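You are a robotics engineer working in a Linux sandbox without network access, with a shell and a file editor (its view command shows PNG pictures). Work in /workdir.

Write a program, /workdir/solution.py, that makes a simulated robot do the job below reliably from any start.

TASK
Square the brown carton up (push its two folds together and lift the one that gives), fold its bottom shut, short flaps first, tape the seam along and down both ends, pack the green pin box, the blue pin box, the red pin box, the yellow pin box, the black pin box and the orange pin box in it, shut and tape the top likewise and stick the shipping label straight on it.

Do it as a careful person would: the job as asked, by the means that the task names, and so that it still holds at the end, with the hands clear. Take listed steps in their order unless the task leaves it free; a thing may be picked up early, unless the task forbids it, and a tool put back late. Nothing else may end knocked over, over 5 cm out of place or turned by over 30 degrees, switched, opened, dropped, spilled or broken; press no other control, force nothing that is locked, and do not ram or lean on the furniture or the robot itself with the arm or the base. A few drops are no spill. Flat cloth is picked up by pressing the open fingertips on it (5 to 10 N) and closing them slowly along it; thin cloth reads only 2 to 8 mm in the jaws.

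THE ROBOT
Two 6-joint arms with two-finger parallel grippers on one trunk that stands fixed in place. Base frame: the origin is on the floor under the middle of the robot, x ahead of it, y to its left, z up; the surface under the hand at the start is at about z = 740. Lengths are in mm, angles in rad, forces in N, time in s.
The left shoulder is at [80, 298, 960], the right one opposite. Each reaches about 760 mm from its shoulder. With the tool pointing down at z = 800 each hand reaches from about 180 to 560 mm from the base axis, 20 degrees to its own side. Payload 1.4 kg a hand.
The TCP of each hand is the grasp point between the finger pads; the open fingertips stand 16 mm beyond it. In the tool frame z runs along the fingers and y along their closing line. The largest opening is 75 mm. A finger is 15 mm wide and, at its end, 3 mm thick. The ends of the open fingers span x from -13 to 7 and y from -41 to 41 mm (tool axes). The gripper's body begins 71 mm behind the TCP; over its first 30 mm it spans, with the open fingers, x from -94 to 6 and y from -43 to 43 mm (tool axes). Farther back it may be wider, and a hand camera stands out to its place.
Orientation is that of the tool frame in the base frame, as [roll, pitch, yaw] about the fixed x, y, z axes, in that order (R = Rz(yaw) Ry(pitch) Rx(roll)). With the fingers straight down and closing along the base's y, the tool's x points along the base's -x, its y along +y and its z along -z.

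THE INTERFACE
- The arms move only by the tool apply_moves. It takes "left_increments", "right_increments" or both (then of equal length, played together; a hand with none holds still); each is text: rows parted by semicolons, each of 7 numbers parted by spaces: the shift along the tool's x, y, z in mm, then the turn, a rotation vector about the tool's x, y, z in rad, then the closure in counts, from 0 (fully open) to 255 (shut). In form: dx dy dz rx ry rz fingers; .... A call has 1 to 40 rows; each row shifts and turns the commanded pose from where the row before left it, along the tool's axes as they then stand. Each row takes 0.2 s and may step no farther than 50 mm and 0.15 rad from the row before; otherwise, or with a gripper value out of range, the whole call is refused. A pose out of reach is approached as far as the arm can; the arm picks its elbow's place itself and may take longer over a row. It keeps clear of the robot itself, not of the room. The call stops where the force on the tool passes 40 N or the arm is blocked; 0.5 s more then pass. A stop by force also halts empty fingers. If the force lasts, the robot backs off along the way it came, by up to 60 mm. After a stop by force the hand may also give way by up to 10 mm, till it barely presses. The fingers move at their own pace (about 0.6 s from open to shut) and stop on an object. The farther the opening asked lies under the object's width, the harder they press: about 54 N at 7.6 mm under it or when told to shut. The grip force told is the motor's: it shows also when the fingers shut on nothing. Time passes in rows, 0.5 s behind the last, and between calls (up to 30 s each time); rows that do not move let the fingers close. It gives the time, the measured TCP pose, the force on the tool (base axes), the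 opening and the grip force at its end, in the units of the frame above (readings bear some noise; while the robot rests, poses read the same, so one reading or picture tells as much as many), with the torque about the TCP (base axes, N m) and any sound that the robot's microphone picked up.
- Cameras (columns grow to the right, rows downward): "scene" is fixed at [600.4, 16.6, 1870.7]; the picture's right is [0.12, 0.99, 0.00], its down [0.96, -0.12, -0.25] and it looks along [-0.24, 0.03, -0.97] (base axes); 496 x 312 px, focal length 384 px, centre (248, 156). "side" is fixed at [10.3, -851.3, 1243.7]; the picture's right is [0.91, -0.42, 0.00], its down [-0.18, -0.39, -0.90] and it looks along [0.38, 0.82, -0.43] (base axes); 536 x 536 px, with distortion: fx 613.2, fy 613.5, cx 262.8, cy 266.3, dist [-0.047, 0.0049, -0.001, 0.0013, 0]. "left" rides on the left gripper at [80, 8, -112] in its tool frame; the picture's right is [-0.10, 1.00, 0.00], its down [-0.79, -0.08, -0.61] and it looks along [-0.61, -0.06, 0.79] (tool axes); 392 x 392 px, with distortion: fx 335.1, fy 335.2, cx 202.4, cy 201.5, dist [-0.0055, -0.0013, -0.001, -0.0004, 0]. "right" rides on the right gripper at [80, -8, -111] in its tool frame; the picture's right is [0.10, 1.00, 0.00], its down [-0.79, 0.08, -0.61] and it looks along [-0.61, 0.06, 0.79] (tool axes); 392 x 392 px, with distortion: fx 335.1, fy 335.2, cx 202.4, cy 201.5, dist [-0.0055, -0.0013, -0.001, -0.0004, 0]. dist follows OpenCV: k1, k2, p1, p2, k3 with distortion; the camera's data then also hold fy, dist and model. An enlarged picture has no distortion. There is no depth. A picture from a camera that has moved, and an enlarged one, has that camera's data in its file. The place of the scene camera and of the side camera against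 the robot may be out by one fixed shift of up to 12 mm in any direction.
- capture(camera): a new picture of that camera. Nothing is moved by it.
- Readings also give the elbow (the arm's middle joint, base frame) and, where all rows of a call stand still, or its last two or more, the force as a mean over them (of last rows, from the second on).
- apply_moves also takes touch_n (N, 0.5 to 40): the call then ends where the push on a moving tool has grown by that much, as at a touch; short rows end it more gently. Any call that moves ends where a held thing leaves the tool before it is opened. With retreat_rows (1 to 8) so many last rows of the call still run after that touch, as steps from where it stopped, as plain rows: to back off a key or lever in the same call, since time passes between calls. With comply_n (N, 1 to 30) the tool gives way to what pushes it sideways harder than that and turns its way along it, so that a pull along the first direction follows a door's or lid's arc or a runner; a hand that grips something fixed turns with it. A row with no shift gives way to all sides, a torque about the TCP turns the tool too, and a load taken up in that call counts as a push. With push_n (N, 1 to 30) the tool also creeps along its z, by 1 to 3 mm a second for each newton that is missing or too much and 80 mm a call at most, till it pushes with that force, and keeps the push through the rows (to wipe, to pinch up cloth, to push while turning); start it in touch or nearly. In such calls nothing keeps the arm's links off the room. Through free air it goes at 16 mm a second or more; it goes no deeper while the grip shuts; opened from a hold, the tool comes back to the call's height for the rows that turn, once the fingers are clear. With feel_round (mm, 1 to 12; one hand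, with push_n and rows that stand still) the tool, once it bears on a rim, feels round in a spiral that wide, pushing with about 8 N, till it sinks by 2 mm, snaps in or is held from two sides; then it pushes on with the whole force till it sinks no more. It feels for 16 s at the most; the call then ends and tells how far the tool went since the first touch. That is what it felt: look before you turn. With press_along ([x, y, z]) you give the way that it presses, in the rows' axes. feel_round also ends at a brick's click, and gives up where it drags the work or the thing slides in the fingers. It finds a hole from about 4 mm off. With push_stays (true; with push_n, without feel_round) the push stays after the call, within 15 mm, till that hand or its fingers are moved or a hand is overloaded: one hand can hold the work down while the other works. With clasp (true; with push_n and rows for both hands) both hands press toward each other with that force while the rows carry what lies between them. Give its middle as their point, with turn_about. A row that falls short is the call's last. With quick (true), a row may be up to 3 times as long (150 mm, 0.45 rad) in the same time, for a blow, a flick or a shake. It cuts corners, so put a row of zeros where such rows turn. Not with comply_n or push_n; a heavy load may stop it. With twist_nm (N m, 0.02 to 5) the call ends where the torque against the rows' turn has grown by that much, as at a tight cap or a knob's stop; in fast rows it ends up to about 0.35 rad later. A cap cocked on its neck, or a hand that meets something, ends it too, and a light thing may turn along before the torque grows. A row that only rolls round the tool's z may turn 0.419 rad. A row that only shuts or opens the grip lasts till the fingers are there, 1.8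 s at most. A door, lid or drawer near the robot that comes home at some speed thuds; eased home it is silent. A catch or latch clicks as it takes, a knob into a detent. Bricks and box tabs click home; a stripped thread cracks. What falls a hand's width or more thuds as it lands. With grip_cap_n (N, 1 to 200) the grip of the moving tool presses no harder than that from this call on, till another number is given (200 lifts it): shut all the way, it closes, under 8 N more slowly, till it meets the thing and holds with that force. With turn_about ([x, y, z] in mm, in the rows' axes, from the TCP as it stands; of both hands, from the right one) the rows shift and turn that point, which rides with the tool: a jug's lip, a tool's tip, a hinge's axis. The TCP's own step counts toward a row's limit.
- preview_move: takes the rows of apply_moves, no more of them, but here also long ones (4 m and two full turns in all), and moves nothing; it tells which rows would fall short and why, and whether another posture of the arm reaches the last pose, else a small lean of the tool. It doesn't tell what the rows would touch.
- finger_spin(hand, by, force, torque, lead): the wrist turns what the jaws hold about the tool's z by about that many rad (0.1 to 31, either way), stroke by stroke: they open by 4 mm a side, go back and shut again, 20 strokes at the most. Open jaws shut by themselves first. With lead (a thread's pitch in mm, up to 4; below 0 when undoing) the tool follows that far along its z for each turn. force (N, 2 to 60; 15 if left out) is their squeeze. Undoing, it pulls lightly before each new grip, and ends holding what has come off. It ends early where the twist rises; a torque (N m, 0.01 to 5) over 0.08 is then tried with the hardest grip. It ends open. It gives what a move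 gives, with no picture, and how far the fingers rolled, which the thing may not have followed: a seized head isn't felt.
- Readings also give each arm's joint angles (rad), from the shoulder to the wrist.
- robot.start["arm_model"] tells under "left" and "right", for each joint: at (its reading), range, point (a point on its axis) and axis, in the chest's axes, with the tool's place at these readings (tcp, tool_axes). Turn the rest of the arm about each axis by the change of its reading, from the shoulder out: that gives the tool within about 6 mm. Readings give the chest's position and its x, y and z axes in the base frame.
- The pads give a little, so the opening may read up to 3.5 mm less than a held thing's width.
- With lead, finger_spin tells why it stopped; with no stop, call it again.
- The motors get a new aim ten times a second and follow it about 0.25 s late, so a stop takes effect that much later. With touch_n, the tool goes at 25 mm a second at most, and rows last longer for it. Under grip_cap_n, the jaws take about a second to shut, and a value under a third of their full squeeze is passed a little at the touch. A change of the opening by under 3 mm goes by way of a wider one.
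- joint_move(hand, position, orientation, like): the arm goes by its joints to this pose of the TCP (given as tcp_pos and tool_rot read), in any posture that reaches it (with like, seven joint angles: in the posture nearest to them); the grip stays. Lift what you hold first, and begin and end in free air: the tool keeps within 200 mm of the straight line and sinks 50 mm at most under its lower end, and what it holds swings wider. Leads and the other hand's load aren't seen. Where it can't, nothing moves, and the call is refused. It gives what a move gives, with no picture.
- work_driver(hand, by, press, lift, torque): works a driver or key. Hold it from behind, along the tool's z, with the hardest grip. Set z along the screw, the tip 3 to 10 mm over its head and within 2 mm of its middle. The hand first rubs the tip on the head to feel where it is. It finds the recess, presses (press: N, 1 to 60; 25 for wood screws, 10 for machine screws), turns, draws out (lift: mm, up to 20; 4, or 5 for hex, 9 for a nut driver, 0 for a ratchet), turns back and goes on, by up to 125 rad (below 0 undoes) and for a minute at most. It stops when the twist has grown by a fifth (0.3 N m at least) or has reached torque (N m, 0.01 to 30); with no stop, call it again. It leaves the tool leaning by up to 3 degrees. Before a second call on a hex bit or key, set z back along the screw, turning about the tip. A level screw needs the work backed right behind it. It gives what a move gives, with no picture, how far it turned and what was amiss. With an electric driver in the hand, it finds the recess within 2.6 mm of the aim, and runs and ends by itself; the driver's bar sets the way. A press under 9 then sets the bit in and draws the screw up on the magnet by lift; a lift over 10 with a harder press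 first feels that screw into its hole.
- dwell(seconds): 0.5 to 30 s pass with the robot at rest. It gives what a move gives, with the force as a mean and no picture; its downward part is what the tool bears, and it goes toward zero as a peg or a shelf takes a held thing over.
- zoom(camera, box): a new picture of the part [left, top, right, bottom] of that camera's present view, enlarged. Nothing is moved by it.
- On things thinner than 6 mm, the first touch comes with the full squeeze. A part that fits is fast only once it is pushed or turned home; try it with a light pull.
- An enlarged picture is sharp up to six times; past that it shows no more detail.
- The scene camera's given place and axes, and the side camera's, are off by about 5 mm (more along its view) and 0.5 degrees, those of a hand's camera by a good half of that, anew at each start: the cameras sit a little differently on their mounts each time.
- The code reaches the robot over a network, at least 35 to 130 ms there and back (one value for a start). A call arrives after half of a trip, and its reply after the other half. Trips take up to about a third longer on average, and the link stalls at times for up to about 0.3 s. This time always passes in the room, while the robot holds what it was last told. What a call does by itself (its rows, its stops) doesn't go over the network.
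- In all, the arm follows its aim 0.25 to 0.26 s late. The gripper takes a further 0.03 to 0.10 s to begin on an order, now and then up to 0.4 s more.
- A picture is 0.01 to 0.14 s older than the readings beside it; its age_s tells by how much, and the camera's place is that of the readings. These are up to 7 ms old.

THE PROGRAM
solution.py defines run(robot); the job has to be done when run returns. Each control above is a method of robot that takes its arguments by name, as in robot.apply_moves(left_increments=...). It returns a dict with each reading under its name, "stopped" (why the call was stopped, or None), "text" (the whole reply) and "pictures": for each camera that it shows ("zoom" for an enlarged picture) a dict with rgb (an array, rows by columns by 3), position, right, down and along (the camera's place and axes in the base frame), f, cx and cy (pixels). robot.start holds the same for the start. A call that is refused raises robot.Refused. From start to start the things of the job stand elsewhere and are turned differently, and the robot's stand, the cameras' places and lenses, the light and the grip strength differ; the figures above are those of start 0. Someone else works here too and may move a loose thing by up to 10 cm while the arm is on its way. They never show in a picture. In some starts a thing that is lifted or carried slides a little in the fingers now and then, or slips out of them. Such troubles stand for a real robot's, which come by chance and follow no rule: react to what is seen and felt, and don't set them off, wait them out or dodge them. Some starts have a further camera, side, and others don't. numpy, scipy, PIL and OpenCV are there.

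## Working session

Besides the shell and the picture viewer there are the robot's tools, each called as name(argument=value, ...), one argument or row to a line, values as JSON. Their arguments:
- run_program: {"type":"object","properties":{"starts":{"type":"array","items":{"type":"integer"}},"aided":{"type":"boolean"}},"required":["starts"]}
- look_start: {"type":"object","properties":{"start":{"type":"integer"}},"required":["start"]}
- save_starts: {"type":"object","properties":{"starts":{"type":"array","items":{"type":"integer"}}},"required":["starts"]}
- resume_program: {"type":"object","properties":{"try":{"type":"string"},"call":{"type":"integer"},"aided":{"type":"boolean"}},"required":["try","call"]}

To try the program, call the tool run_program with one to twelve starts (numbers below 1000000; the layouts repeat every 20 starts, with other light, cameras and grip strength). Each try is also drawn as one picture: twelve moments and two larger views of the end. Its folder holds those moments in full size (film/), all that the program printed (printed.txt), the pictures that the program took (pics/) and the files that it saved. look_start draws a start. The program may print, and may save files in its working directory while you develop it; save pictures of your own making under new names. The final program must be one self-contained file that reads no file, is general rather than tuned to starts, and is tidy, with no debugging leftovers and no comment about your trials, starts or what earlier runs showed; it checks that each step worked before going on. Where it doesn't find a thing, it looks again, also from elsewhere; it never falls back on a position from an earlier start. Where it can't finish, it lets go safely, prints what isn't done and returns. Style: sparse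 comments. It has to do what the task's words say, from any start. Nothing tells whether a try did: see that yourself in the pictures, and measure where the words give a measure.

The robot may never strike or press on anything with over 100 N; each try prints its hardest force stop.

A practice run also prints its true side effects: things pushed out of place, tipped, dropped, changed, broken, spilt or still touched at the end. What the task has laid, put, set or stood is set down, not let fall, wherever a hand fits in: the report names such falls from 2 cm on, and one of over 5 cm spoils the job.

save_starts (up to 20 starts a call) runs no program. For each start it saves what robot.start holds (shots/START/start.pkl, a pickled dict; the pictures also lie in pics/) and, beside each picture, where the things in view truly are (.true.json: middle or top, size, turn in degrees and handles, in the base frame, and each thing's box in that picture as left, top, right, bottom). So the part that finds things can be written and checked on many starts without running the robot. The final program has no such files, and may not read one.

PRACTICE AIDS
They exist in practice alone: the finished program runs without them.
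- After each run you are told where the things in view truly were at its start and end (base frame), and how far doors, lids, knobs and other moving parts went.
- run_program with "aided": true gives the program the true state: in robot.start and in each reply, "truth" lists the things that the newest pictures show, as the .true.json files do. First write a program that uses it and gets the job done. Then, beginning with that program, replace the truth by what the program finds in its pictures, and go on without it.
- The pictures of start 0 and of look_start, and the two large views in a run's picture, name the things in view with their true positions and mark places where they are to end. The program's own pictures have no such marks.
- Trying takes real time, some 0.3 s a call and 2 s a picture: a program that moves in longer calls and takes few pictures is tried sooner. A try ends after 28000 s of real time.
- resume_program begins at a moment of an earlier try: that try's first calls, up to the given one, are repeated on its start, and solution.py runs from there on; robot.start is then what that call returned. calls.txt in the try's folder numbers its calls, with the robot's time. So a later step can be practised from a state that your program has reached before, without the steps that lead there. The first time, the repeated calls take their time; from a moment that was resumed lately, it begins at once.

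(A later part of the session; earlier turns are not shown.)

```bash
cd /workdir; cat src/a_kin.py src/b_motion.py
```

```text
"""Squares a flat carton, closes and tapes it round six pin boxes and labels it."""
import itertools
import math

import cv2
import numpy as np
from scipy.optimize import least_squares
from scipy.spatial.transform import Rotation

TABLE = 740.0
X, Y, Z = np.eye(3)
DOWN = np.diag([-1.0, 1.0, -1.0])
Q_LOW = np.array([-2.583, -1.535, 0.035, -1.535, 0.035, -2.059])
Q_HIGH = np.array([3.019, 2.059, 3.054, 1.535, 3.106, 2.059])
WRIST_TO_TCP = np.array([44.0, 0.0, 166.3])
STIFFNESS = np.array([80.0, 80.0, 80.0, 10.2, 10.2, 10.2]) * 1000
rad, deg = np.radians, np.degrees


def vec(*a):
    return np.array(a, float)


def unit(v):
    return np.asarray(v, float) / np.linalg.norm(v)


def rot(v):
    return cv2.Rodrigues(np.asarray(v, float))[0]


def rotvec(R):
    v = vec(R[2, 1] - R[1, 2], R[0, 2] - R[2, 0], R[1, 0] - R[0, 1]) / 2
    s, c = math.sqrt(v @ v), (R[0, 0] + R[1, 1] + R[2, 2] - 1) / 2
    return v * math.atan2(s, c) / max(s, 1e-12) if c > -0.9 else Rotation.from_matrix(R).as_rotvec()


def rx(a):
    c, s = math.cos(a), math.sin(a)
    return np.array([[1, 0, 0], [0, c, -s], [0, s, c]])


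def ry(a):
    c, s = math.cos(a), math.sin(a)
    return np.array([[c, 0, s], [0, 1, 0], [-s, 0, c]])


def rz(a):
    c, s = math.cos(a), math.sin(a)
    return np.array([[c, -s, 0], [s, c, 0], [0, 0, 1]])


def wrap(a, period=2 * math.pi):
    return (a + period / 2) % period - period / 2


def pose(R=None, p=(0, 0, 0)):
    T = np.eye(4)
    if R is not None:
        T[:3, :3] = R
    T[:3, 3] = p
    return T


def inv(T):
    return pose(T[:3, :3].T, -T[:3, :3].T @ T[:3, 3])


def at(T, points):
    return np.asarray(points, float) @ T[:3, :3].T + T[:3, 3]


def shifted(T, d):
    return pose(T[:3, :3], T[:3, 3] + d)


def blend(A, B, s):
    turn = rotvec(A[:3, :3].T @ B[:3, :3])
    return pose(A[:3, :3] @ rot(turn * s), A[:3, 3] + s * (B[:3, 3] - A[:3, 3]))


def gap_between(A, B):
    return np.linalg.norm(B[:3, 3] - A[:3, 3]), np.linalg.norm(rotvec(A[:3, :3].T @ B[:3, :3]))


def axes(z, x):
    """Rotation with the given z axis and its x axis as near to x as can be."""
    z = unit(z)
    x = unit(np.asarray(x, float) - z * np.dot(x, z))
    return np.array([x, z[[1, 2, 0]] * x[[2, 0, 1]] - z[[2, 0, 1]] * x[[1, 2, 0]], z]).T


def yaw_of(T):
    return math.atan2(T[1, 0], T[0, 0])


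def chain(side, q):
    """Tool pose, and a point on and the direction of each joint axis. side: +1 right, -1 left."""
    base = vec(60, -300 * side, 960)
    A = rz(side * q[0])
    shoulder = base + 20 * A[:, 0]
    elbow = shoulder + A @ ry(q[1]) @ vec(0, 0, 264)
    pitch = elbow + A @ ry(q[1] + q[2] - math.pi / 2) @ vec(245, 0, 60)
    B = A @ ry(q[1] + q[2] + q[3] - math.pi)
    wrist = pitch - 74 * B[:, 2]
    R = B @ rx(-side * (q[4] - math.pi / 2)) @ rz(-side * q[5]) @ DOWN
    points = np.array([base, shoulder, elbow, pitch, wrist, wrist])
    ways = np.array([side * Z, A[:, 1], A[:, 1], A[:, 1], -side * B[:, 0], side * R[:, 2]])
    return pose(R, wrist + R @ WRIST_TO_TCP), points, ways


def fk(side, q):
    return chain(side, q)[0]


def ik(side, T):
    """Joint angles (elbow up) and their least margin to a limit in rad; below 0 out of reach."""
    R = T[:3, :3]
    w = T[:3, 3] - R @ WRIST_TO_TCP - vec(60, -300 * side, 960)
    az = math.atan2(w[1], w[0])
    M = rz(-az) @ R @ DOWN
    phi = math.atan2(M[0, 2], M[2, 2])
    lean = -math.asin(max(-1.0, min(1.0, M[1, 2])))
    roll = math.atan2(M[1, 0], M[1, 1])
    r = math.hypot(w[0], w[1]) - 20 + 74 * math.sin(phi)
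    h = w[2] + 74 * math.cos(phi)
    upper, fore = 264.0, math.hypot(245, 60)
    c = (r * r + h * h - upper ** 2 - fore ** 2) / (2 * upper * fore)
    bend = math.acos(max(-1.0, min(1.0, c)))
    q2 = math.atan2(r, h) - math.atan2(fore * math.sin(bend), upper + fore * math.cos(bend))
    q3 = bend + math.atan2(60, 245)
    q = vec(side * az, q2, q3, wrap(phi + math.pi - q2 - q3), math.pi / 2 - side * lean, -side * roll)
    margin = min((q - Q_LOW).min(), (Q_HIGH - q).min(), bend - 0.25 if c < 1 else -0.25 - (c - 1))
    return q, margin


def tip(point, z, x, back=16.0):
    """Tool pose with the fingertips at a point."""
    R = axes(z, x)
    return pose(R, np.asarray(point, float) - back * R[:, 2])


HAND = np.array([[-68, 0, -90, 44], [-20, 0, -90, 44], [-44, 0, -135, 40], [-32, 0, -52, 26], [-12, 0, -20, 14],
                 [40, 0, -110, 10], [87, 0, -120, 20]], float)

LINKS = np.vstack([np.linspace(*np.eye(5)[[a, a + 1]], n) for a, n in ((0, 7), (2, 5), (3, 3))])


def body(side, q, opening=0.0, load=None):
    """The arm as balls (x, y, z, radius), the hand and its load last."""
    T, points, _ = chain(side, q)
    knee = points[2] + rz(side * q[0]) @ ry(q[1] + q[2] - math.pi / 2) @ vec(60, 0, 60)
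    links = LINKS @ np.c_[[points[1], points[2], knee, points[3], points[4]], [40, 40, 36, 38, 40]]
    fingers = [[x, s * (opening / 2 + y), z, r] for s in (-1, 1) for x, y, z, r in ((-2, 2, 10, 6), (-10, 4, -25, 12))]
    hand = np.vstack([HAND, fingers] + ([] if load is None else [load]))
    return np.vstack([links, placed(T, hand)])


def between(balls, others):
    return (np.linalg.norm(balls[:, None, :3] - others[:, :3], axis=2) - balls[:, 3:] - others[:, 3]).min()


def outside(balls, blocks):
    """Least distance of the balls from any of the blocks, each a pose and half sizes."""
    poses, halves = map(np.array, zip(*blocks))
    d = abs((balls[:, :3] - poses[:, None, :3, 3]) @ poses[:, :3, :3]) - halves[:, None]
    return (np.sqrt((np.maximum(d, 0) ** 2).sum(2)) + np.minimum(d.max(2), 0) - balls[:, 3]).min()


def block(frame, x0, x1, y0, y1, z0, z1):
    return frame @ pose(None, vec(x0 + x1, y0 + y1, z0 + z1) / 2), vec(x1 - x0, y1 - y0, z1 - z0) / 2


def placed(T, balls):
    return np.c_[at(T, balls[:, :3]), balls[:, 3]]


def level(x, y, z, yaw=0.0):
    return pose(rz(yaw), [x, y, z])


PLAY = rad([0.17, 0.06, 0.03, 0.03, 0.06, 0.08])
FLEX = vec(0.04, 0.04, 0.05, 0.055, 0.055, 0.03)
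PLATFORM = (pose(None, [0, 0, 850]), vec(155, 410, 42))
MAST = (pose(None, [-22, 0, 1200]), vec(32, 32, 330))
TIP = vec(0, 0, 16)
PARK = vec(-0.9, -0.45, 1.85, 1.1, 1.57, 0)


class Failed(Exception):
    pass


def need(condition, trouble):
    if not condition:
        raise Failed(trouble)


def succeeds(step, *arguments):
    try:
        step(*arguments)
        return True
    except Failed:
        return False


class Arm:
    """One arm. Poses handed in and out are true ones; the motors' frame differs by the joint offsets."""

    def __init__(self, name, start):
        self.name, self.side = name, 1 if name == "right" else -1
        self.offset, self.bias, self.way = np.zeros((3, 6))
        self.shift = np.zeros(3)
        self.fingers, self.loads, self.held = 0, {}, None
        self.q = None
        self.take(start)
        self.cmd, self.last, self.lost, self.home = self.read.copy(), None, False, self.q
        self.nominal_mount = self.mount = inv(self.read) @ camera_pose(start["pictures"][name])

    def take(self, reply):
        n = self.name
        self.read = pose(Rotation.from_euler("xyz", reply[n + "_tool_rot"]).as_matrix(), reply[n + "_tcp_pos"])
        q = np.array(reply[n + "_joint angles"])[[0, 1, 3, 4, 5, 6]]
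        if self.q is not None:
            self.way = np.clip(self.way + (q - self.q) / 0.003, -1, 1)
        self.q = q
        self.force = np.array(reply.get(n + "_mean force", reply[n + "_force"]), float)
        self.gap, self.squeeze = reply[n + "_finger_gap"], reply[n + "_gripper_force"]

    def fk(self, q):
        return shifted(fk(self.side, q), self.shift)

    def ik(self, T):
        return ik(self.side, shifted(T, -self.shift))[0]

    @property
    def strain(self):
        return ik(self.side, self.cmd)[0] - self.q

    @property
    def links(self):
        """Joint angles beyond the gears' play and give, without the offsets."""
        return self.q - PLAY * self.way - FLEX * self.strain

    @property
    def now(self):
        return self.fk(self.links + self.offset)

    @property
    def aim(self):
        return self.last if self.last is not None else self.now

    def give(self, q):
        """How far the joints yield to the loads: each a force that the hand exerts, and its point in the tool."""
        if not self.loads:
            return np.zeros(6)
        T, points, ways = chain(self.side, q)
        torque = sum((np.cross(at(T, p) - points, f) * ways).sum(1) for f, p in self.loads.values())
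        return torque / STIFFNESS * (1 + FLEX)

    def motor(self, T):
        q = self.ik(T)
        q = q - self.offset + self.bias + self.give(q)
        return fk(self.side, np.clip(q, Q_LOW + 0.004, Q_HIGH - 0.004))

    def margin(self, T):
        q, m = ik(self.side, shifted(T, -self.shift))
        q = q - self.offset
        return min(m + 0.03, (q - Q_LOW).min(), (Q_HIGH - q).min())

    def push(self, force=None, point=TIP):
        """Sets the force that the next moves are to exert."""
        self.loads.pop("push", None)
        if force is not None:
            self.loads["push"] = np.asarray(force, float), point

    def where(self, frame, point=TIP):
        return at(inv(frame) @ self.now, point)

    def balls(self, q=None):
        q = self.q + self.offset if q is None else q
        return body(self.side, q, 75 * (1 - self.fingers / 255), self.held) + np.r_[self.shift, 0]


def camera_pose(picture):
    R = np.array([picture["right"], picture["down"], picture["along"]], float).T
    return pose(Rotation.from_matrix(R).as_matrix(), picture["position"])


def counts(opening):
    return int(round(min(255, max(0, 255 * (1 - opening / 75)))))


class Motion:
    def __init__(self, robot):
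        self.robot = robot
        self.L, self.R = Arm("left", robot.start), Arm("right", robot.start)
        self.reply, self.heard = robot.start, ""
        self.blocks = {"table": [block(pose(), 0, 1000, -1000, 1000, TABLE - 100, TABLE)],
                       "leaflet": [block(pose(ry(0.42), [560, 0, 850]), -25, 25, -330, 330, -200, 200)]}

    def took(self, reply):
        self.reply = reply
        self.L.take(reply)
        self.R.take(reply)
        self.heard += "".join(line for line in reply["text"].splitlines() if line.startswith("heard"))

    def other(self, arm):
        return self.L if arm is self.R else self.R

    def play(self, plans, **options):
        """Sends motor poses, a row each. Returns why it stopped, or None."""
        total = len(next(iter(plans.values())))
        for first in range(0, total, 40):
            text = {}
            for arm, poses in plans.items():
                rows, last = [], arm.cmd
                for T in poses[first:first + 40]:
                    D = inv(last) @ T
                    rows.append(" ".join(f"{v:.5f}" for v in [*D[:3, 3], *rotvec(D[:3, :3])]) + f" {arm.fingers}")
                    last = T
                text[arm.name + "_increments"] = ";".join(rows)
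            self.took(self.robot.apply_moves(**text, **options))
            stopped = self.reply["stopped"]
            for arm, poses in plans.items():
                part = poses[first:first + 40]
                short = arm.name + " hand out of reach" in self.reply["text"]
                if stopped:
                    arm.cmd = arm.read if "measured one" in stopped else nearest_on([arm.cmd] + part, arm.read)
                else:
                    arm.cmd = part[-1]
                arm.lost |= bool(stopped) or short
            if stopped:
                return stopped
        return None

    def move(self, paths, step=30.0, turn=0.1, rest=0, **options):
        """Straight lines through true poses; the arms pass their waypoints together."""
        paths = {arm: [p] if isinstance(p, np.ndarray) else list(p) for arm, p in paths.items()}
        count = max(len(p) for p in paths.values())
        paths = {arm: [arm.aim] + p + p[-1:] * (count - len(p)) for arm, p in paths.items()}
        plans = {arm: [] for arm in paths}
        for k in range(count):
            gaps = np.array([gap_between(p[k], p[k + 1]) for p in paths.values()])
            n = max(1, math.ceil(max(gaps[:, 0].max() / step, gaps[:, 1].max() / turn) - 1e-6))
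            for arm, p in paths.items():
                plans[arm] += [arm.motor(blend(p[k], p[k + 1], (i + 1) / n)) for i in range(n)]
        for arm, p in paths.items():
            plans[arm] = eased(arm, arm.motor(p[0]), plans[arm])
        stopped = self.play(refined({arm: p + p[-1:] * rest for arm, p in plans.items()}), **options)
        for arm, p in paths.items():
            arm.last = None if stopped else p[-1]
        need(not stopped or "touch_n" in options, stopped)
        return stopped

    def hold(self, *arms, rows=2, **options):
        return self.play({arm: [arm.cmd] * rows for arm in arms}, **options)

    def grip(self, arms, opening, **options):
        arms = [arms] if isinstance(arms, Arm) else arms
        for arm in arms:
            arm.fingers = counts(opening)
        return self.hold(*arms, rows=1, **options)

    def settle(self, *arms, tolerance=1.8, tries=3):
        """Trims the joint commands until the readings match the aims; for free air."""
        for _ in range(tries):
            off = {arm: arm.aim for arm in arms
                   if max(np.divide(gap_between(arm.now, arm.aim), (1, 0.01))) > tolerance}
            if not off:
                return
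            for arm, T in off.items():
                arm.bias = np.clip(arm.bias + 0.9 * (arm.ik(T) - arm.links - arm.offset), -0.2, 0.2)
            self.move(off)

    def room(self, arm, q, ignore=(), other=None):
        """Least distance of the arm, at these joint angles, from all that it could meet."""
        balls = arm.balls(q)
        gaps = [outside(balls[4:], self.things(ignore) + [PLATFORM, MAST]),
                between(balls[15:], np.vstack([balls[:5], [60, -300 * arm.side, 920, 50]]))]
        if "arm" not in ignore:
            gaps.append(between(balls, self.other(arm).balls() if other is None else other) - 30)
        return min(gaps)

    def things(self, ignore=()):
        return [b for name, parts in self.blocks.items() if name not in ignore for b in parts]

    def ease(self, arm, poses, ignore=("arm",), floor=-math.inf):
        """1 where all poses are well within reach and clear, below 0 where one isn't; gives up under floor."""
        ease = min(1.0, min(arm.margin(T) for T in poses) / 0.3)
        for T in poses:
            if ease <= floor:
                break
            ease = min(ease, self.room(arm, arm.ik(T), ignore) / 20)
        return ease

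    def route(self, arm, goal, ignore=()):
        """Joint waypoints to the goal that keep clear of everything."""
        first = arm.ik(arm.aim)
        ends = [min(18, self.room(arm, q, ignore) - 3) for q in (first, goal)]

        def shortfall(qs):
            worst = 0
            for a, b in zip(qs, qs[1:]):
                for q in np.linspace(a, b, 2 + int(abs(b - a).max() / 0.09))[1:]:
                    wanted = min(18, *(e + 40 * abs(q - end).max() for e, end in zip(ends, (first, goal))))
                    worst = max(worst, wanted - self.room(arm, q, ignore))
                    if worst > least:
                        return worst
            return worst

        def raised(q, by):
            return np.clip(q + by * vec(0, -0.9, 0.25, 0.4, 0, 0), Q_LOW + 0.05, Q_HIGH - 0.05)

        rng = np.random.default_rng(0)
        middle = (first + goal) / 2
        options = [[], [raised(middle, 0.3)], [raised(first, 0.3), raised(goal, 0.3)], [raised(middle, 0.6)],
                   [raised(first, 0.6), raised(goal, 0.6)], [raised(first, 0.3), PARK, raised(goal, 0.3)]]
        options += [[np.clip(raised(middle, 0.4) + rng.normal(0, 0.2 + k / 150, 6), Q_LOW + 0.1, Q_HIGH - 0.1)]
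                    for k in range(60)]
        best, least = None, math.inf
        for via in options:
            if all(abs(ik(arm.side, fk(arm.side, q))[0] - q).max() < 1e-3 for q in via):
                lack = shortfall([first] + via + [goal])
                if lack < least:
                    best, least = via, lack
                if lack <= 0:
                    break
        return [first] + best + [goal]

    def travel(self, goals, rate=0.12, ignore=()):
        """Goes by the joints, through free air, to poses or joint angles."""
        goals = {arm: T if T.ndim == 2 else arm.fk(T) for arm, T in goals.items()}
        plans = {}
        for arm, T in goals.items():
            self.resume(arm)
            qs = self.route(arm, arm.ik(T), ignore + (("arm",) if len(goals) > 1 else ()))
            path = [q for a, b in zip(qs, qs[1:]) for q in np.linspace(a, b, 2 + int(abs(b - a).max() / rate))[1:]]
            if arm.held is None:
                arm.bias = np.zeros(6)
            plans[arm] = eased(arm, arm.motor(arm.aim), [arm.motor(arm.fk(q)) for q in path])
        count = max(len(p) for p in plans.values())
        stopped = self.play(refined({arm: p + p[-1:] * (count - len(p)) for arm, p in plans.items()}))
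        for arm, T in goals.items():
            arm.last = None if stopped else T
        need(not stopped, stopped)

    def resume(self, arm):
        """After a stop the commanded pose is known only roughly; this sets it anew."""
        if arm.lost:
            T = arm.motor(arm.now)
            try:
                self.took(self.robot.joint_move(hand=arm.name, position=list(T[:3, 3]),
                                                orientation=list(Rotation.from_matrix(T[:3, :3]).as_euler("xyz"))))
                arm.cmd, arm.last, arm.lost = T, None, False
            except self.robot.Refused:
                pass

    def park(self, *arms):
        away = {arm: PARK for arm in arms if arm.last is None or abs(arm.ik(arm.last) - PARK).max() > 0.01}
        if away:
            self.travel(away)

    def withdraw(self, *arms):
        """After a mishap: eases off, opens any grip, rises and parks."""
        for arm in arms:
            arm.loads, arm.held, arm.bias, arm.last = {}, None, np.zeros(6), None
            if arm.squeeze > 5 and arm.fingers > 225:
                self.grip(arm, min(75, arm.gap + 14))
        for arm in arms:
            up = shifted(arm.now, np.clip(TABLE + 215 - arm.now[2, 3], 50, 150) * Z)
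            if abs(arm.q + arm.offset - PARK).max() > 0.3:
                succeeds(self.move, {arm: up})
            succeeds(self.park, arm) or succeeds(self.park, arm)

    def persist(self, step, tries=3, arms=None):
        """Tries a step anew, from a fresh look, where it fails."""
        for attempt in range(tries):
            try:
                return step(attempt)
            except Failed as trouble:
                self.note("failed", str(trouble)[:90])
                if attempt == tries - 1:
                    raise
                self.withdraw(*(arms or (self.R, self.L)))

    def note(self, *a):
        pass

    def holds(self, arm, width, tolerance=4.0):
        return abs(arm.gap - width) < tolerance


def best_of(options, worth):
    """The best option and its worth; worth gets the best so far, to give up early."""
    best, most = None, -math.inf
    for option in options:
        value = worth(option, most)
        if value > most:
            best, most = option, value
    return best, most


def eased(arm, first, poses, rows=5):
    """Spreads a change of trim or load over the first rows."""
    jump = ik(arm.side, arm.cmd)[0] - ik(arm.side, first)[0]
    rows = min(rows, len(poses))
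    return [fk(arm.side, ik(arm.side, T)[0] + jump * (1 - (i + 1) / rows)) if i + 1 < rows else T
            for i, T in enumerate(poses)]


def refined(plans):
    """Splits rows that are too long for the robot."""
    out = {arm: [] for arm in plans}
    last = {arm: arm.cmd for arm in plans}
    for k in range(len(next(iter(plans.values())))):
        gaps = np.array([gap_between(last[arm], p[k]) for arm, p in plans.items()])
        n = max(1, math.ceil(max(gaps[:, 0].max() / 48, gaps[:, 1].max() / 0.145)))
        for arm, p in plans.items():
            out[arm] += [blend(last[arm], p[k], (i + 1) / n) for i in range(n)]
            last[arm] = p[k]
    return out


def nearest_on(poses, T):
    """The pose on a polyline of poses that is nearest to T."""
    best, least = poses[0], math.inf
    for A, B in zip(poses, poses[1:]):
        d = np.r_[B[:3, 3] - A[:3, 3], 100 * rotvec(B[:3, :3] @ A[:3, :3].T)]
        e = np.r_[T[:3, 3] - A[:3, 3], 100 * rotvec(T[:3, :3] @ A[:3, :3].T)]
        s = min(1.0, max(0.0, d @ e / (d @ d + 1e-9)))
        miss = np.linalg.norm(e - s * d)
        if miss < least:
            best, least = blend(A, B, s), miss
    return best
```

```bash
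cd /workdir; cat src/c_vision.py src/d_find.py
```

```text
TOUR = {"left": [[-0.46, 0.59, 1.19, 1.4, 0.49, 0.05], [-0.37, 0.18, 2.52, 0.48, 0.41, 0.6],
                 [0.75, -0.79, 2.22, 0.61, 1.66, 0.89], [1.2, -0.42, 2.06, 1.15, 2.12, 1.67],
                 [0.25, 0.63, 1.06, 1.31, 1.27, 0.38], [0.67, 0.41, 1.62, 1.4, 2.29, -0.65],
                 [1.19, -0.04, 2.48, 0.11, 2.64, -1.78], [0.53, 0.11, 2.42, -0.48, 2.16, -0.69]],
        "right": [[0.95, -0.19, 1.44, 1.2, 2.13, -1.61], [0.16, 0.14, 2.35, -0.5, 0.94, 0.25],
                  [0.38, 0.36, 0.99, 1.37, 1.44, 0.37], [-0.22, 0.65, 1.25, 1.33, 0.84, -0.18],
                  [0.74, -0.1, 2.52, -0.11, 1.69, 0.72], [1.1, -0.35, 2.2, 1.07, 2.2, 1.79],
                  [0.01, -0.42, 2.37, 0.17, 0.85, 1.86], [-0.03, 0.55, 1.32, 1.25, 0.51, 1.41]]}


class View:
    """A picture without distortion and the place of its camera."""

    def __init__(self, picture, T, arm=None):
        self.rgb, self.T = np.ascontiguousarray(picture["rgb"]), T
        self.f, self.centre = picture["f"], vec(picture["cx"], picture["cy"]) - 0.5
        self.side, self.links = (arm.side, arm.links) if arm else (0, None)
        self.free, self.blurred = np.ones(self.rgb.shape[:2], np.uint8), {}

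    def pixels(self, points):
        c = at(inv(self.T), points)
        return self.f * c[..., :2] / np.maximum(c[..., 2:], 1) + self.centre

    def rays(self, pixels):
        d = (np.asarray(pixels, float) - self.centre) / self.f
        return np.concatenate([d, np.ones_like(d[..., :1])], -1) @ self.T[:3, :3].T

    def on_level(self, pixels, z):
        d = self.rays(pixels)
        return self.T[:3, 3] + d * (z - self.T[2, 3]) / np.minimum(d[..., 2:], -1e-3)

    def plan(self, frame, half, step=1.0):
        """The picture laid on a frame's x-y plane (rows run along x), and where it shows anything."""
        n = np.round(np.divide(half, step)).astype(int)
        B = (inv(self.T) @ frame)[:3]
        B = np.column_stack([B[:, 1] * step, B[:, 0] * step, B[:, 3] - step * (B[:, :2] @ n)])
        H = np.array([[self.f, 0, self.centre[0]], [0, self.f, self.centre[1]], [0, 0, 1]]) @ B
        size, flags = (2 * int(n[1]) + 1, 2 * int(n[0]) + 1), cv2.WARP_INVERSE_MAP
        coarser = min(8, round(step * self.f / max(50, (inv(self.T) @ frame)[2, 3])))
        if coarser not in self.blurred:
            self.blurred[coarser] = cv2.GaussianBlur(self.rgb.astype(np.float32), (0, 0), 0.3 * coarser + 0.1)
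        rgb = self.blurred[coarser]
        ahead = B[2, 0] * np.arange(size[0]) + B[2, 1] * np.arange(size[1])[:, None] + B[2, 2] > 30
        return (cv2.warpPerspective(rgb, H, size, flags=flags | cv2.INTER_LINEAR, borderMode=cv2.BORDER_REPLICATE),
                cv2.warpPerspective(self.free, H, size, flags=flags | cv2.INTER_NEAREST) * ahead)

    def hide(self, balls):
        for c, r in zip(at(inv(self.T), balls[:, :3]), balls[:, 3]):
            if c[2] > r + 10:
                u = np.clip(self.f * c[:2] / c[2] + self.centre, -1e4, 1e4)
                cv2.circle(self.free, (int(u[0]), int(u[1])), int(1.15 * self.f * r / c[2]) + 2, 0, -1)


def features(view):
    sift = cv2.SIFT_create(700, contrastThreshold=0.02, enable_precise_upscale=True)
    keys, marks = sift.detectAndCompute(cv2.cvtColor(view.rgb, cv2.COLOR_RGB2GRAY), view.free)
    if len(keys) < 2:
        return np.zeros((0, 2)), np.zeros((0, 128))
    return (np.array([k.pt for k in keys]) - view.centre) / view.f, np.sqrt(marks / marks.sum(1, keepdims=True))


def crossing(origins, rays, index):
    """For each index, the point nearest to its rays."""
    rays = rays / np.linalg.norm(rays, axis=1, keepdims=True)
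    across = np.eye(3) - rays[:, :, None] * rays[:, None, :]
    A, b = summed(index, across), summed(index, across @ origins[..., None])
    return np.linalg.solve(A + 1e-7 * np.eye(3), b)[..., 0]


def summed(index, values):
    return np.add.reduceat(values, np.flatnonzero(np.r_[1, np.diff(index)]))


def matches(views, marks):
    """Pairs of (view, feature) that look alike."""
    pairs = []
    for i, k in itertools.combinations(range(len(views)), 2):
        if (views[i].side or views[k].side) and len(marks[i]) and len(marks[k]):
            far = 2 - 2 * marks[i] @ marks[k].T
            best, two = far.argmin(1), np.partition(far, 1, axis=1)[:, :2]
            good = np.flatnonzero((two[:, 0] < 0.55 * two[:, 1]) & (far.argmin(0)[best] == np.arange(len(best))))
            pairs += [((i, a), (k, best[a])) for a in good]
    return pairs


def joined(pairs):
    parent, tracks = {}, {}

    def root(a):
        while parent.setdefault(a, a) != a:
            a = parent[a]
        return a

    for a, b in pairs:
        parent[root(a)] = root(b)
    for a in parent:
        tracks.setdefault(root(a), []).append(a)
    return [t for t in tracks.values() if len({i for i, _ in t}) == len(t)]


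class Bundle:
    """Fits each arm's joint offsets, camera mount and base shift, and the scene camera's place, to the views."""
    SPREAD = np.r_[np.tile(np.repeat([0.01, 0.05, 0.004, 2, 4], 3), 2), [0.01] * 3, [8] * 3]

    def __init__(self, views, arms):
        self.views, self.arms = views, {arm.side: arm for arm in arms}
        self.spots, marks = zip(*map(features, views))
        self.x = np.zeros(36)
        pairs = matches(views, marks)
        pairs = [p for p, ok in zip(pairs, self.adjust(pairs, [40])[1] < 45) if ok]
        self.adjust(pairs[::1 + len(pairs) // 2500], [25, 25, 12, 12, 6, 6, 3, 3, 1.5, 1.5], True)
        tracks = joined([p for p, ok in zip(pairs, self.adjust(pairs, [1])[1] < 2.0) if ok])
        points, miss = self.adjust(tracks, [1.5, 1, 0.7, 0.5, 0.5, 0.5], True, 0.001)
        self.points = points[(miss < 1) & (np.array([len(t) for t in tracks]) > 2)]
        self.ties = sum(m < 1 and any(not views[i].side for i, _ in t) for t, m in zip(tracks, miss))

    def shift(self, side):
        """The readings are nearly true at the pose in which the arm started."""
        x, home = self.x[15 * (side > 0):], self.arms[side].home
        T, points, ways = chain(side, home + x[:6])
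        return x[12:15] + fk(side, home)[:3, 3] - T[:3, 3], -np.cross(ways, T[:3, 3] - points)

    def camera(self, view, slack=0.0):
        """Its pose, and the twist of that pose for each unknown."""
        x, twists = self.x, np.zeros((36, 6))
        if view.side:
            first = 15 * (view.side > 0)
            T, points, ways = chain(view.side, view.links + x[first:first + 6] + slack)
            shift, change = self.shift(view.side)
            twists[first:first + 6] = np.c_[ways, np.cross(points + shift, ways) + change]
            twists[first + 12:first + 15, 3:] = np.eye(3)
            own = np.c_[ways, np.cross(points + shift, ways)]
            T, first = shifted(T, shift) @ self.arms[view.side].nominal_mount, first + 6
        else:
            T, first, own = view.T, 30, np.zeros((6, 6))
        T = T @ pose(rot(x[first:first + 3]), x[first + 3:first + 6])
        ways = T[:3, :3].T
        twists[first:first + 6] = np.block([[ways, np.cross(T[:3, 3], ways)], [0 * ways, ways]])
        return T, twists, own

    def adjust(self, tracks, scales, fit=False, slack=0.0):
        """Robust Gauss-Newton steps; slack lets each view's joints stray a little."""
        seen = np.array([i for t in tracks for i, _ in t])
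        index = np.array([k for k, t in enumerate(tracks) for _ in t])
        spots = np.array([self.spots[i][a] for t in tracks for i, a in t])
        focal = np.array([v.f for v in self.views])[seen, None]
        stray = np.zeros((len(self.views), 6))
        points = None
        for scale in scales:
            poses, twists, joints = map(np.array, zip(*[self.camera(v, s * slack) for v, s in zip(self.views, stray)]))
            moves = twists * self.SPREAD[:, None]
            if slack:
                own = np.eye(len(stray))[:, :, None, None] * joints * slack
                moves = np.concatenate([moves, own.reshape(len(stray), -1, 6)], 1)
            R, origins = poses[seen, :3, :3], poses[seen, :3, 3]
            if points is None or not slack:
                points = crossing(origins, (R @ np.c_[spots, np.ones(len(spots))][..., None])[..., 0], index)
            c = ((points[index] - origins)[:, None] @ R)[:, 0]
            depth = np.maximum(c[:, 2:], 1)
            r = (c[:, :2] / depth - spots) * focal
            inside = (abs(points - [450, 0, 880]) < [420, 900, 230]).all(1)[index] & (c[:, 2] > 80)
            miss = np.where(inside, np.linalg.norm(r, axis=1), 1e3)
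            if not fit:
                break
            w = (inside / np.sqrt(scale ** 2 + miss ** 2))[:, None]
            Jp = np.concatenate([np.broadcast_to(np.eye(2), (len(c), 2, 2)), -(c[:, :2] / depth)[..., None]], 2)
            Jp = (w * focal / depth)[..., None] * Jp @ R.transpose(0, 2, 1)
            J = -np.concatenate([np.cross(points[index][:, None], Jp), Jp], 2) @ moves.transpose(0, 2, 1)[seen]
            r = (w * r)[..., None]
            Hp = np.linalg.inv(summed(index, Jp.transpose(0, 2, 1) @ Jp) + 1e-6 * np.eye(3))
            gp, W = summed(index, Jp.transpose(0, 2, 1) @ r), summed(index, J.transpose(0, 2, 1) @ Jp)
            J, WH = J.reshape(-1, J.shape[2]), W @ Hp
            prior = np.r_[self.x / self.SPREAD, stray.ravel()][:J.shape[1]]
            H = J.T @ J + np.eye(len(prior)) - np.tensordot(WH, W, ([0, 2], [0, 2]))
            step = -np.linalg.solve(H, J.T @ r.ravel() + prior - (WH @ gp).sum(0)[:, 0])
            points = points - (Hp @ (gp + (step @ W)[..., None]))[..., 0]
            self.x += step[:36] * self.SPREAD
            if slack:
                stray += step[36:].reshape(-1, 6)
        return points, np.maximum.reduceat(miss, np.flatnonzero(np.r_[1, np.diff(index)]))


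def oblong(x0, x1, y0, y1, z=0.0):
    return [(x0, x1, y0, y0, z), (x0, x1, y1, y1, z), (x0, x0, y0, y1, z), (x1, x1, y0, y1, z)]


def ring(x, y, r, z):
    h = 0.25 * r
    return [e for s in (-r, r) for e in ((x - h, x + h, y + s, y + s, z), (x + s, x + s, y - h, y + h, z))]


WOOD = vec(0.64, 0.53, 0.40)
COLOURS = {"green": (0.33, 0.52, 0.36), "blue": (0.28, 0.42, 0.65), "red": (0.68, 0.32, 0.3),
           "yellow": (0.84, 0.68, 0.26), "black": (0.25, 0.24, 0.25), "orange": (0.84, 0.46, 0.27)}
# Patterns: (x0, x1, y0, y1, brightness), or a disc where y1 is None. Edges: (x0, x1, y0, y1, z), along x or y.
BOX_PATTERN = [(-39, 39, -18, 18, 0.0), (-33, 33, -12.5, 12.5, 1.0)]
BOX_EDGES = oblong(-33, 33, -12.7, 12.7)
LABEL_PATTERN = [(-56, 56, -25, 79, 0.0), (-38, 38, -57, 57, 1.0), (-26, 26, -44, -24, 0.6)]
LABEL_EDGES = oblong(-38, 38, -57, 57)
GUN_PATTERN = [(-315, -45, 0, 115, 0.0), (-295, -165, 22, 45, 1.0), (-106.5, 58.5, 54, None, 0.3),
               (-106.5, 58.5, 37, None, 1.0)]
GUN_EDGES = [(-290, -170, b, b, 11) for b in (22.8, 43.8)] + ring(-106.5, 58.5, 37, 25) * 3 + ring(0, 0, 12, 25) * 3
FLAT_EDGES = ([(u, u, -270, -52, 12) for u in (-128, -48, 48, 128)] + [(u, u, -48, 110, 10) for u in (-124, -44, 44, 124)]
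              + [(-48, 48, 111, 111, 8), (-48, 48, -272, -272, 10)]
              + [(a, b, v, v, z) for a, b in ((-124, -50), (50, 124))
                 for v, z in ((-51, 12), (-49, 12), (-51, 12), (-49, 12), (108, 8), (-269, 10))])
LEAFLET_LEAN = rad(19)


def white_of(view):
    """The colour of white in a picture, from the wood of the table."""
    rgb, seen = view.plan(level(400, 0, TABLE), (200, 650), 8)
    pixels = rgb[seen > 0]
    warmth = np.log((pixels[:, 0] + 5) / (pixels[:, 2] + 5))
    return np.median(pixels[abs(warmth - np.percentile(warmth, 70)) < 0.1], 0) / WOOD.astype(np.float32)


def paleness(rgb):
    return rgb.min(2)


def redness(rgb):
    return np.clip((rgb[..., 0] - rgb[..., 1]) / (rgb[..., 0] + rgb[..., 1] + 0.2), 0.08, 0.4) * 2


def search(view, frame, half, feature, pattern, turns, step=2.0, count=1):
    """Places in a frame's plane where the picture is most like a pattern: (likeness, pose), best first."""
    rgb, seen = view.plan(frame, half, step)
    if seen.mean() < 0.05:
        return []
    picture = feature(rgb / white_of(view))
    picture[seen == 0] = np.median(picture[seen > 0])
    x0, x1, y0, y1, _ = pattern[0]
    middle = vec(x0 + x1, y0 + y1, 0) / 2
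    n = int(math.hypot(x1 - x0, y1 - y0) / 2 / step) + 1
    grid = np.mgrid[-n:n + 0.6:0.5, -n:n + 0.6:0.5].transpose(1, 2, 0) * step - step / 4
    best, way = np.zeros((2, *picture.shape), np.float32)
    for turn in turns:
        x, y = np.moveaxis(grid @ rz(turn)[:2, :2] + middle[:2], 2, 0)
        drawn = np.zeros((*x.shape, 2), np.float32)
        for a, b, c, d, value in pattern:
            drawn[np.hypot(x - a, y - b) < c if d is None else (x > a) & (x < b) & (y > c) & (y < d)] = value, 1
        shape, mask = cv2.split(cv2.resize(drawn, (2 * n + 1,) * 2, interpolation=cv2.INTER_AREA))
        shape, mask = shape - mask * shape.sum() / mask.sum(), mask / mask.sum()
        shape /= np.sqrt((shape ** 2).sum() * (mask > 0).sum())
        spread = cv2.filter2D(picture ** 2, -1, mask) - cv2.filter2D(picture, -1, mask) ** 2
        likeness = cv2.filter2D(picture, -1, shape) / np.sqrt(np.maximum(spread, 0) + 0.003)
        way[likeness > best] = turn
        best = np.maximum(best, likeness)
    found = []
    for _ in range(count):
        i, k = np.unravel_index(best.argmax(), best.shape)
        place = (vec(i, k) - np.array(best.shape) // 2) * step
        found.append((float(best[i, k]), frame @ level(*place, 0, float(way[i, k])) @ pose(None, -middle)))
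        cv2.circle(best, (int(k), int(i)), int(36 / step), 0, -1)
    return found


def edge_sums(view, frame, half, step):
    """Running sums of edge strength along x and along y."""
    rgb, seen = view.plan(frame, half, step)
    rgb = np.log(np.maximum(rgb, 0) + 15)
    seen = cv2.erode(seen, np.ones((5, 5), np.uint8))
    sums = []
    for axis in (0, 1):
        smooth = cv2.blur(rgb, (1, 9) if axis == 0 else (9, 1))
        slope = cv2.Sobel(smooth, -1, 1 - axis, axis, scale=0.125)
        strength = np.sqrt(cv2.transform(slope * slope, np.ones((1, 3)) / 3))
        sums.append(np.cumsum(np.where(seen > 0, strength / (strength + 0.04) - 0.2, 0), axis, np.float32))
    return sums


def fit_edges(views, edges, frame, reach, turns, step):
    """Shifts and turns a frame in its plane until the edges lie on those in the pictures: (score, pose).

    Of edges that carry the same name, the best one counts."""
    names, edges = [e[5] if len(e) > 5 else k for k, e in enumerate(edges)], np.array([e[:5] for e in edges], float)
    r = int(reach / step)
    middle = vec(edges[:, :2].min() + edges[:, :2].max(), edges[:, 2:4].min() + edges[:, 2:4].max(), 0) / 2
    cells = np.round((edges[:, :4] - middle[[0, 0, 1, 1]]) / step).astype(int)
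    n = np.array([abs(cells[:, :2]).max(), abs(cells[:, 2:]).max()]) + r + 1
    cells += np.repeat(n - r, 2)
    scores = np.zeros((len(turns), 2 * r + 1, 2 * r + 1))
    for (score, turn), view in itertools.product(zip(scores, turns), views):
        sums = {z: edge_sums(view, frame @ level(*middle[:2], z, turn), n * step, step) for z in set(edges[:, 4])}
        best = {}
        for name, z, (i0, i1, k0, k1) in zip(names, edges[:, 4], cells):
            total = sums[z][int(i0 == i1)]
            along = total[i1:, k1:][:2 * r + 1, :2 * r + 1] - total[i0:, k0:][:2 * r + 1, :2 * r + 1]
            best[name] = np.maximum(best.get(name, along), along)
        score += sum(best.values())
    scores /= len(views) * sum(dict(zip(names, cells @ [-1, 1, -1, 1])).values())
    peak = np.array(np.unravel_index(scores.argmax(), scores.shape))
    place = peak.astype(float)
    for axis, e in enumerate(np.eye(3, dtype=int)):
        if 0 < peak[axis] < scores.shape[axis] - 1:
            a, b, c = (scores[peak[0] + s].max() if axis == 0 else scores[tuple(peak + s * e)] for s in (-1, 0, 1))
            place[axis] += (a - c) / (2 * (a - 2 * b + c) - 1e-9)
    turn = np.interp(place[0], range(len(turns)), turns)
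    return scores.max(), frame @ level(*middle[:2], 0, turn) @ pose(None, np.r_[(place[1:] - r) * step, 0] - middle)


def spread_of(limit, step):
    return rad(np.arange(-limit, limit + step / 2, step))


def colour_of(view, box):
    """How far the band on a pin box's lid is from the likeliest colour, and that colour's name."""
    rgb, seen = view.plan(box, (36, 21), 1.0)
    white = np.percentile(rgb[6:-6, 4:25], 85, axis=(0, 1))
    band, ends = rgb[:, 30:].reshape(-1, 3) / white, rgb[[0, 1, -2, -1], 5:25].reshape(-1, 3) / white
    colour, rim = (np.log(np.median(a[a.min(1) <= np.percentile(a.min(1), 60)], 0) + 0.1) for a in (band, ends))
    far = {name: np.linalg.norm((colour - np.log(np.add(c, 0.1))) @ (np.eye(3) - 0.25)) for name, c in COLOURS.items()}
    name = min(far, key=far.get)
    lettering = np.diff(paleness(rgb[8:-8, 32:38] / white), axis=0).std()
    return far[name] + 0.5 * np.linalg.norm((colour - rim) @ (np.eye(3) - 0.25)) + 1 - seen.mean() - min(0.3, 4 * lettering), name


def find_boxes(view, middle, half):
    """Pin boxes in a picture, by colour: (doubt, pose of the lid's middle)."""
    found = {}
    for likeness, label in search(view, level(*middle[:2], TABLE + 30), half, paleness, BOX_PATTERN,
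                                  rad(np.arange(0, 180, 10)), step=2.5, count=9):
        if likeness > 0.5:
            score, label = fit_edges([view], BOX_EDGES, label, 3, spread_of(6, 2), 0.8)
            ways = [label @ level(0, 6.5, 0), label @ level(0, -6.5, 0, math.pi)]
            (doubt, name), box = min(((colour_of(view, box), box) for box in ways), key=lambda a: a[0][0])
            if score > 0.4 and doubt < min(0.25, found.get(name, [1])[0]):
                found[name] = doubt, box
    return found


def find_gun(view, middle, half):
    for likeness, gun in search(view, level(*middle[:2], TABLE + 50), half, redness, GUN_PATTERN,
                                spread_of(178, 4), step=4):
        if likeness > 0.6:
            return fit_edges([view], GUN_EDGES, shifted(gun, -21 * Z), 10, spread_of(4, 1), 1.0)[1]
    return None


def find_label(view, middle, half):
    for likeness, label in search(view, level(*middle[:2], TABLE + 75), half, paleness, LABEL_PATTERN,
                                  rad(np.arange(-140, -40, 5)), step=3):
        if likeness > 0.6:
            return fit_edges([view], LABEL_EDGES, label, 6, spread_of(5, 1), 0.7)[1]
    return None


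def find_flat(views, guess, reach):
    """The flat carton: the frame lies under the middle of the long wall that rests on the table."""
    edges = [(*e[:4], 11) for e in FLAT_EDGES]
    flat = fit_edges(views, edges, guess, reach, spread_of(18, 1.2), 2.5)[1]
    return fit_edges(views, FLAT_EDGES, flat, 7, spread_of(1.5, 0.5), 1.0)


def find_leaflet(points, views):
    """The middle of the leaflet's foot; x points away from the robot."""
    points = points[(points[:, 2] > TABLE + 45) & (points[:, 0] > 420) & (abs(points[:, 1]) < 350)]
    foot = points[:, 0] - (points[:, 2] - TABLE) * math.tan(LEAFLET_LEAN)
    points, foot = (a[abs(foot - np.median(foot)) < 18] for a in (points, foot))
    middle = (points[:, 1].min() + points[:, 1].max()) / 2
    slope, x = np.polyfit(points[:, 1] - middle, foot, 1)
    frame = level(x, middle, TABLE, -math.atan(slope))
    face = frame @ pose(ry(LEAFLET_LEAN - math.pi / 2))
    face = fit_edges(views, [(20, 290, y, y, 0) for y in (-210, 210)], face, 90, [0.0], 3.0)[1]
    return frame @ pose(None, (inv(frame) @ face)[1, 3] * Y)
```

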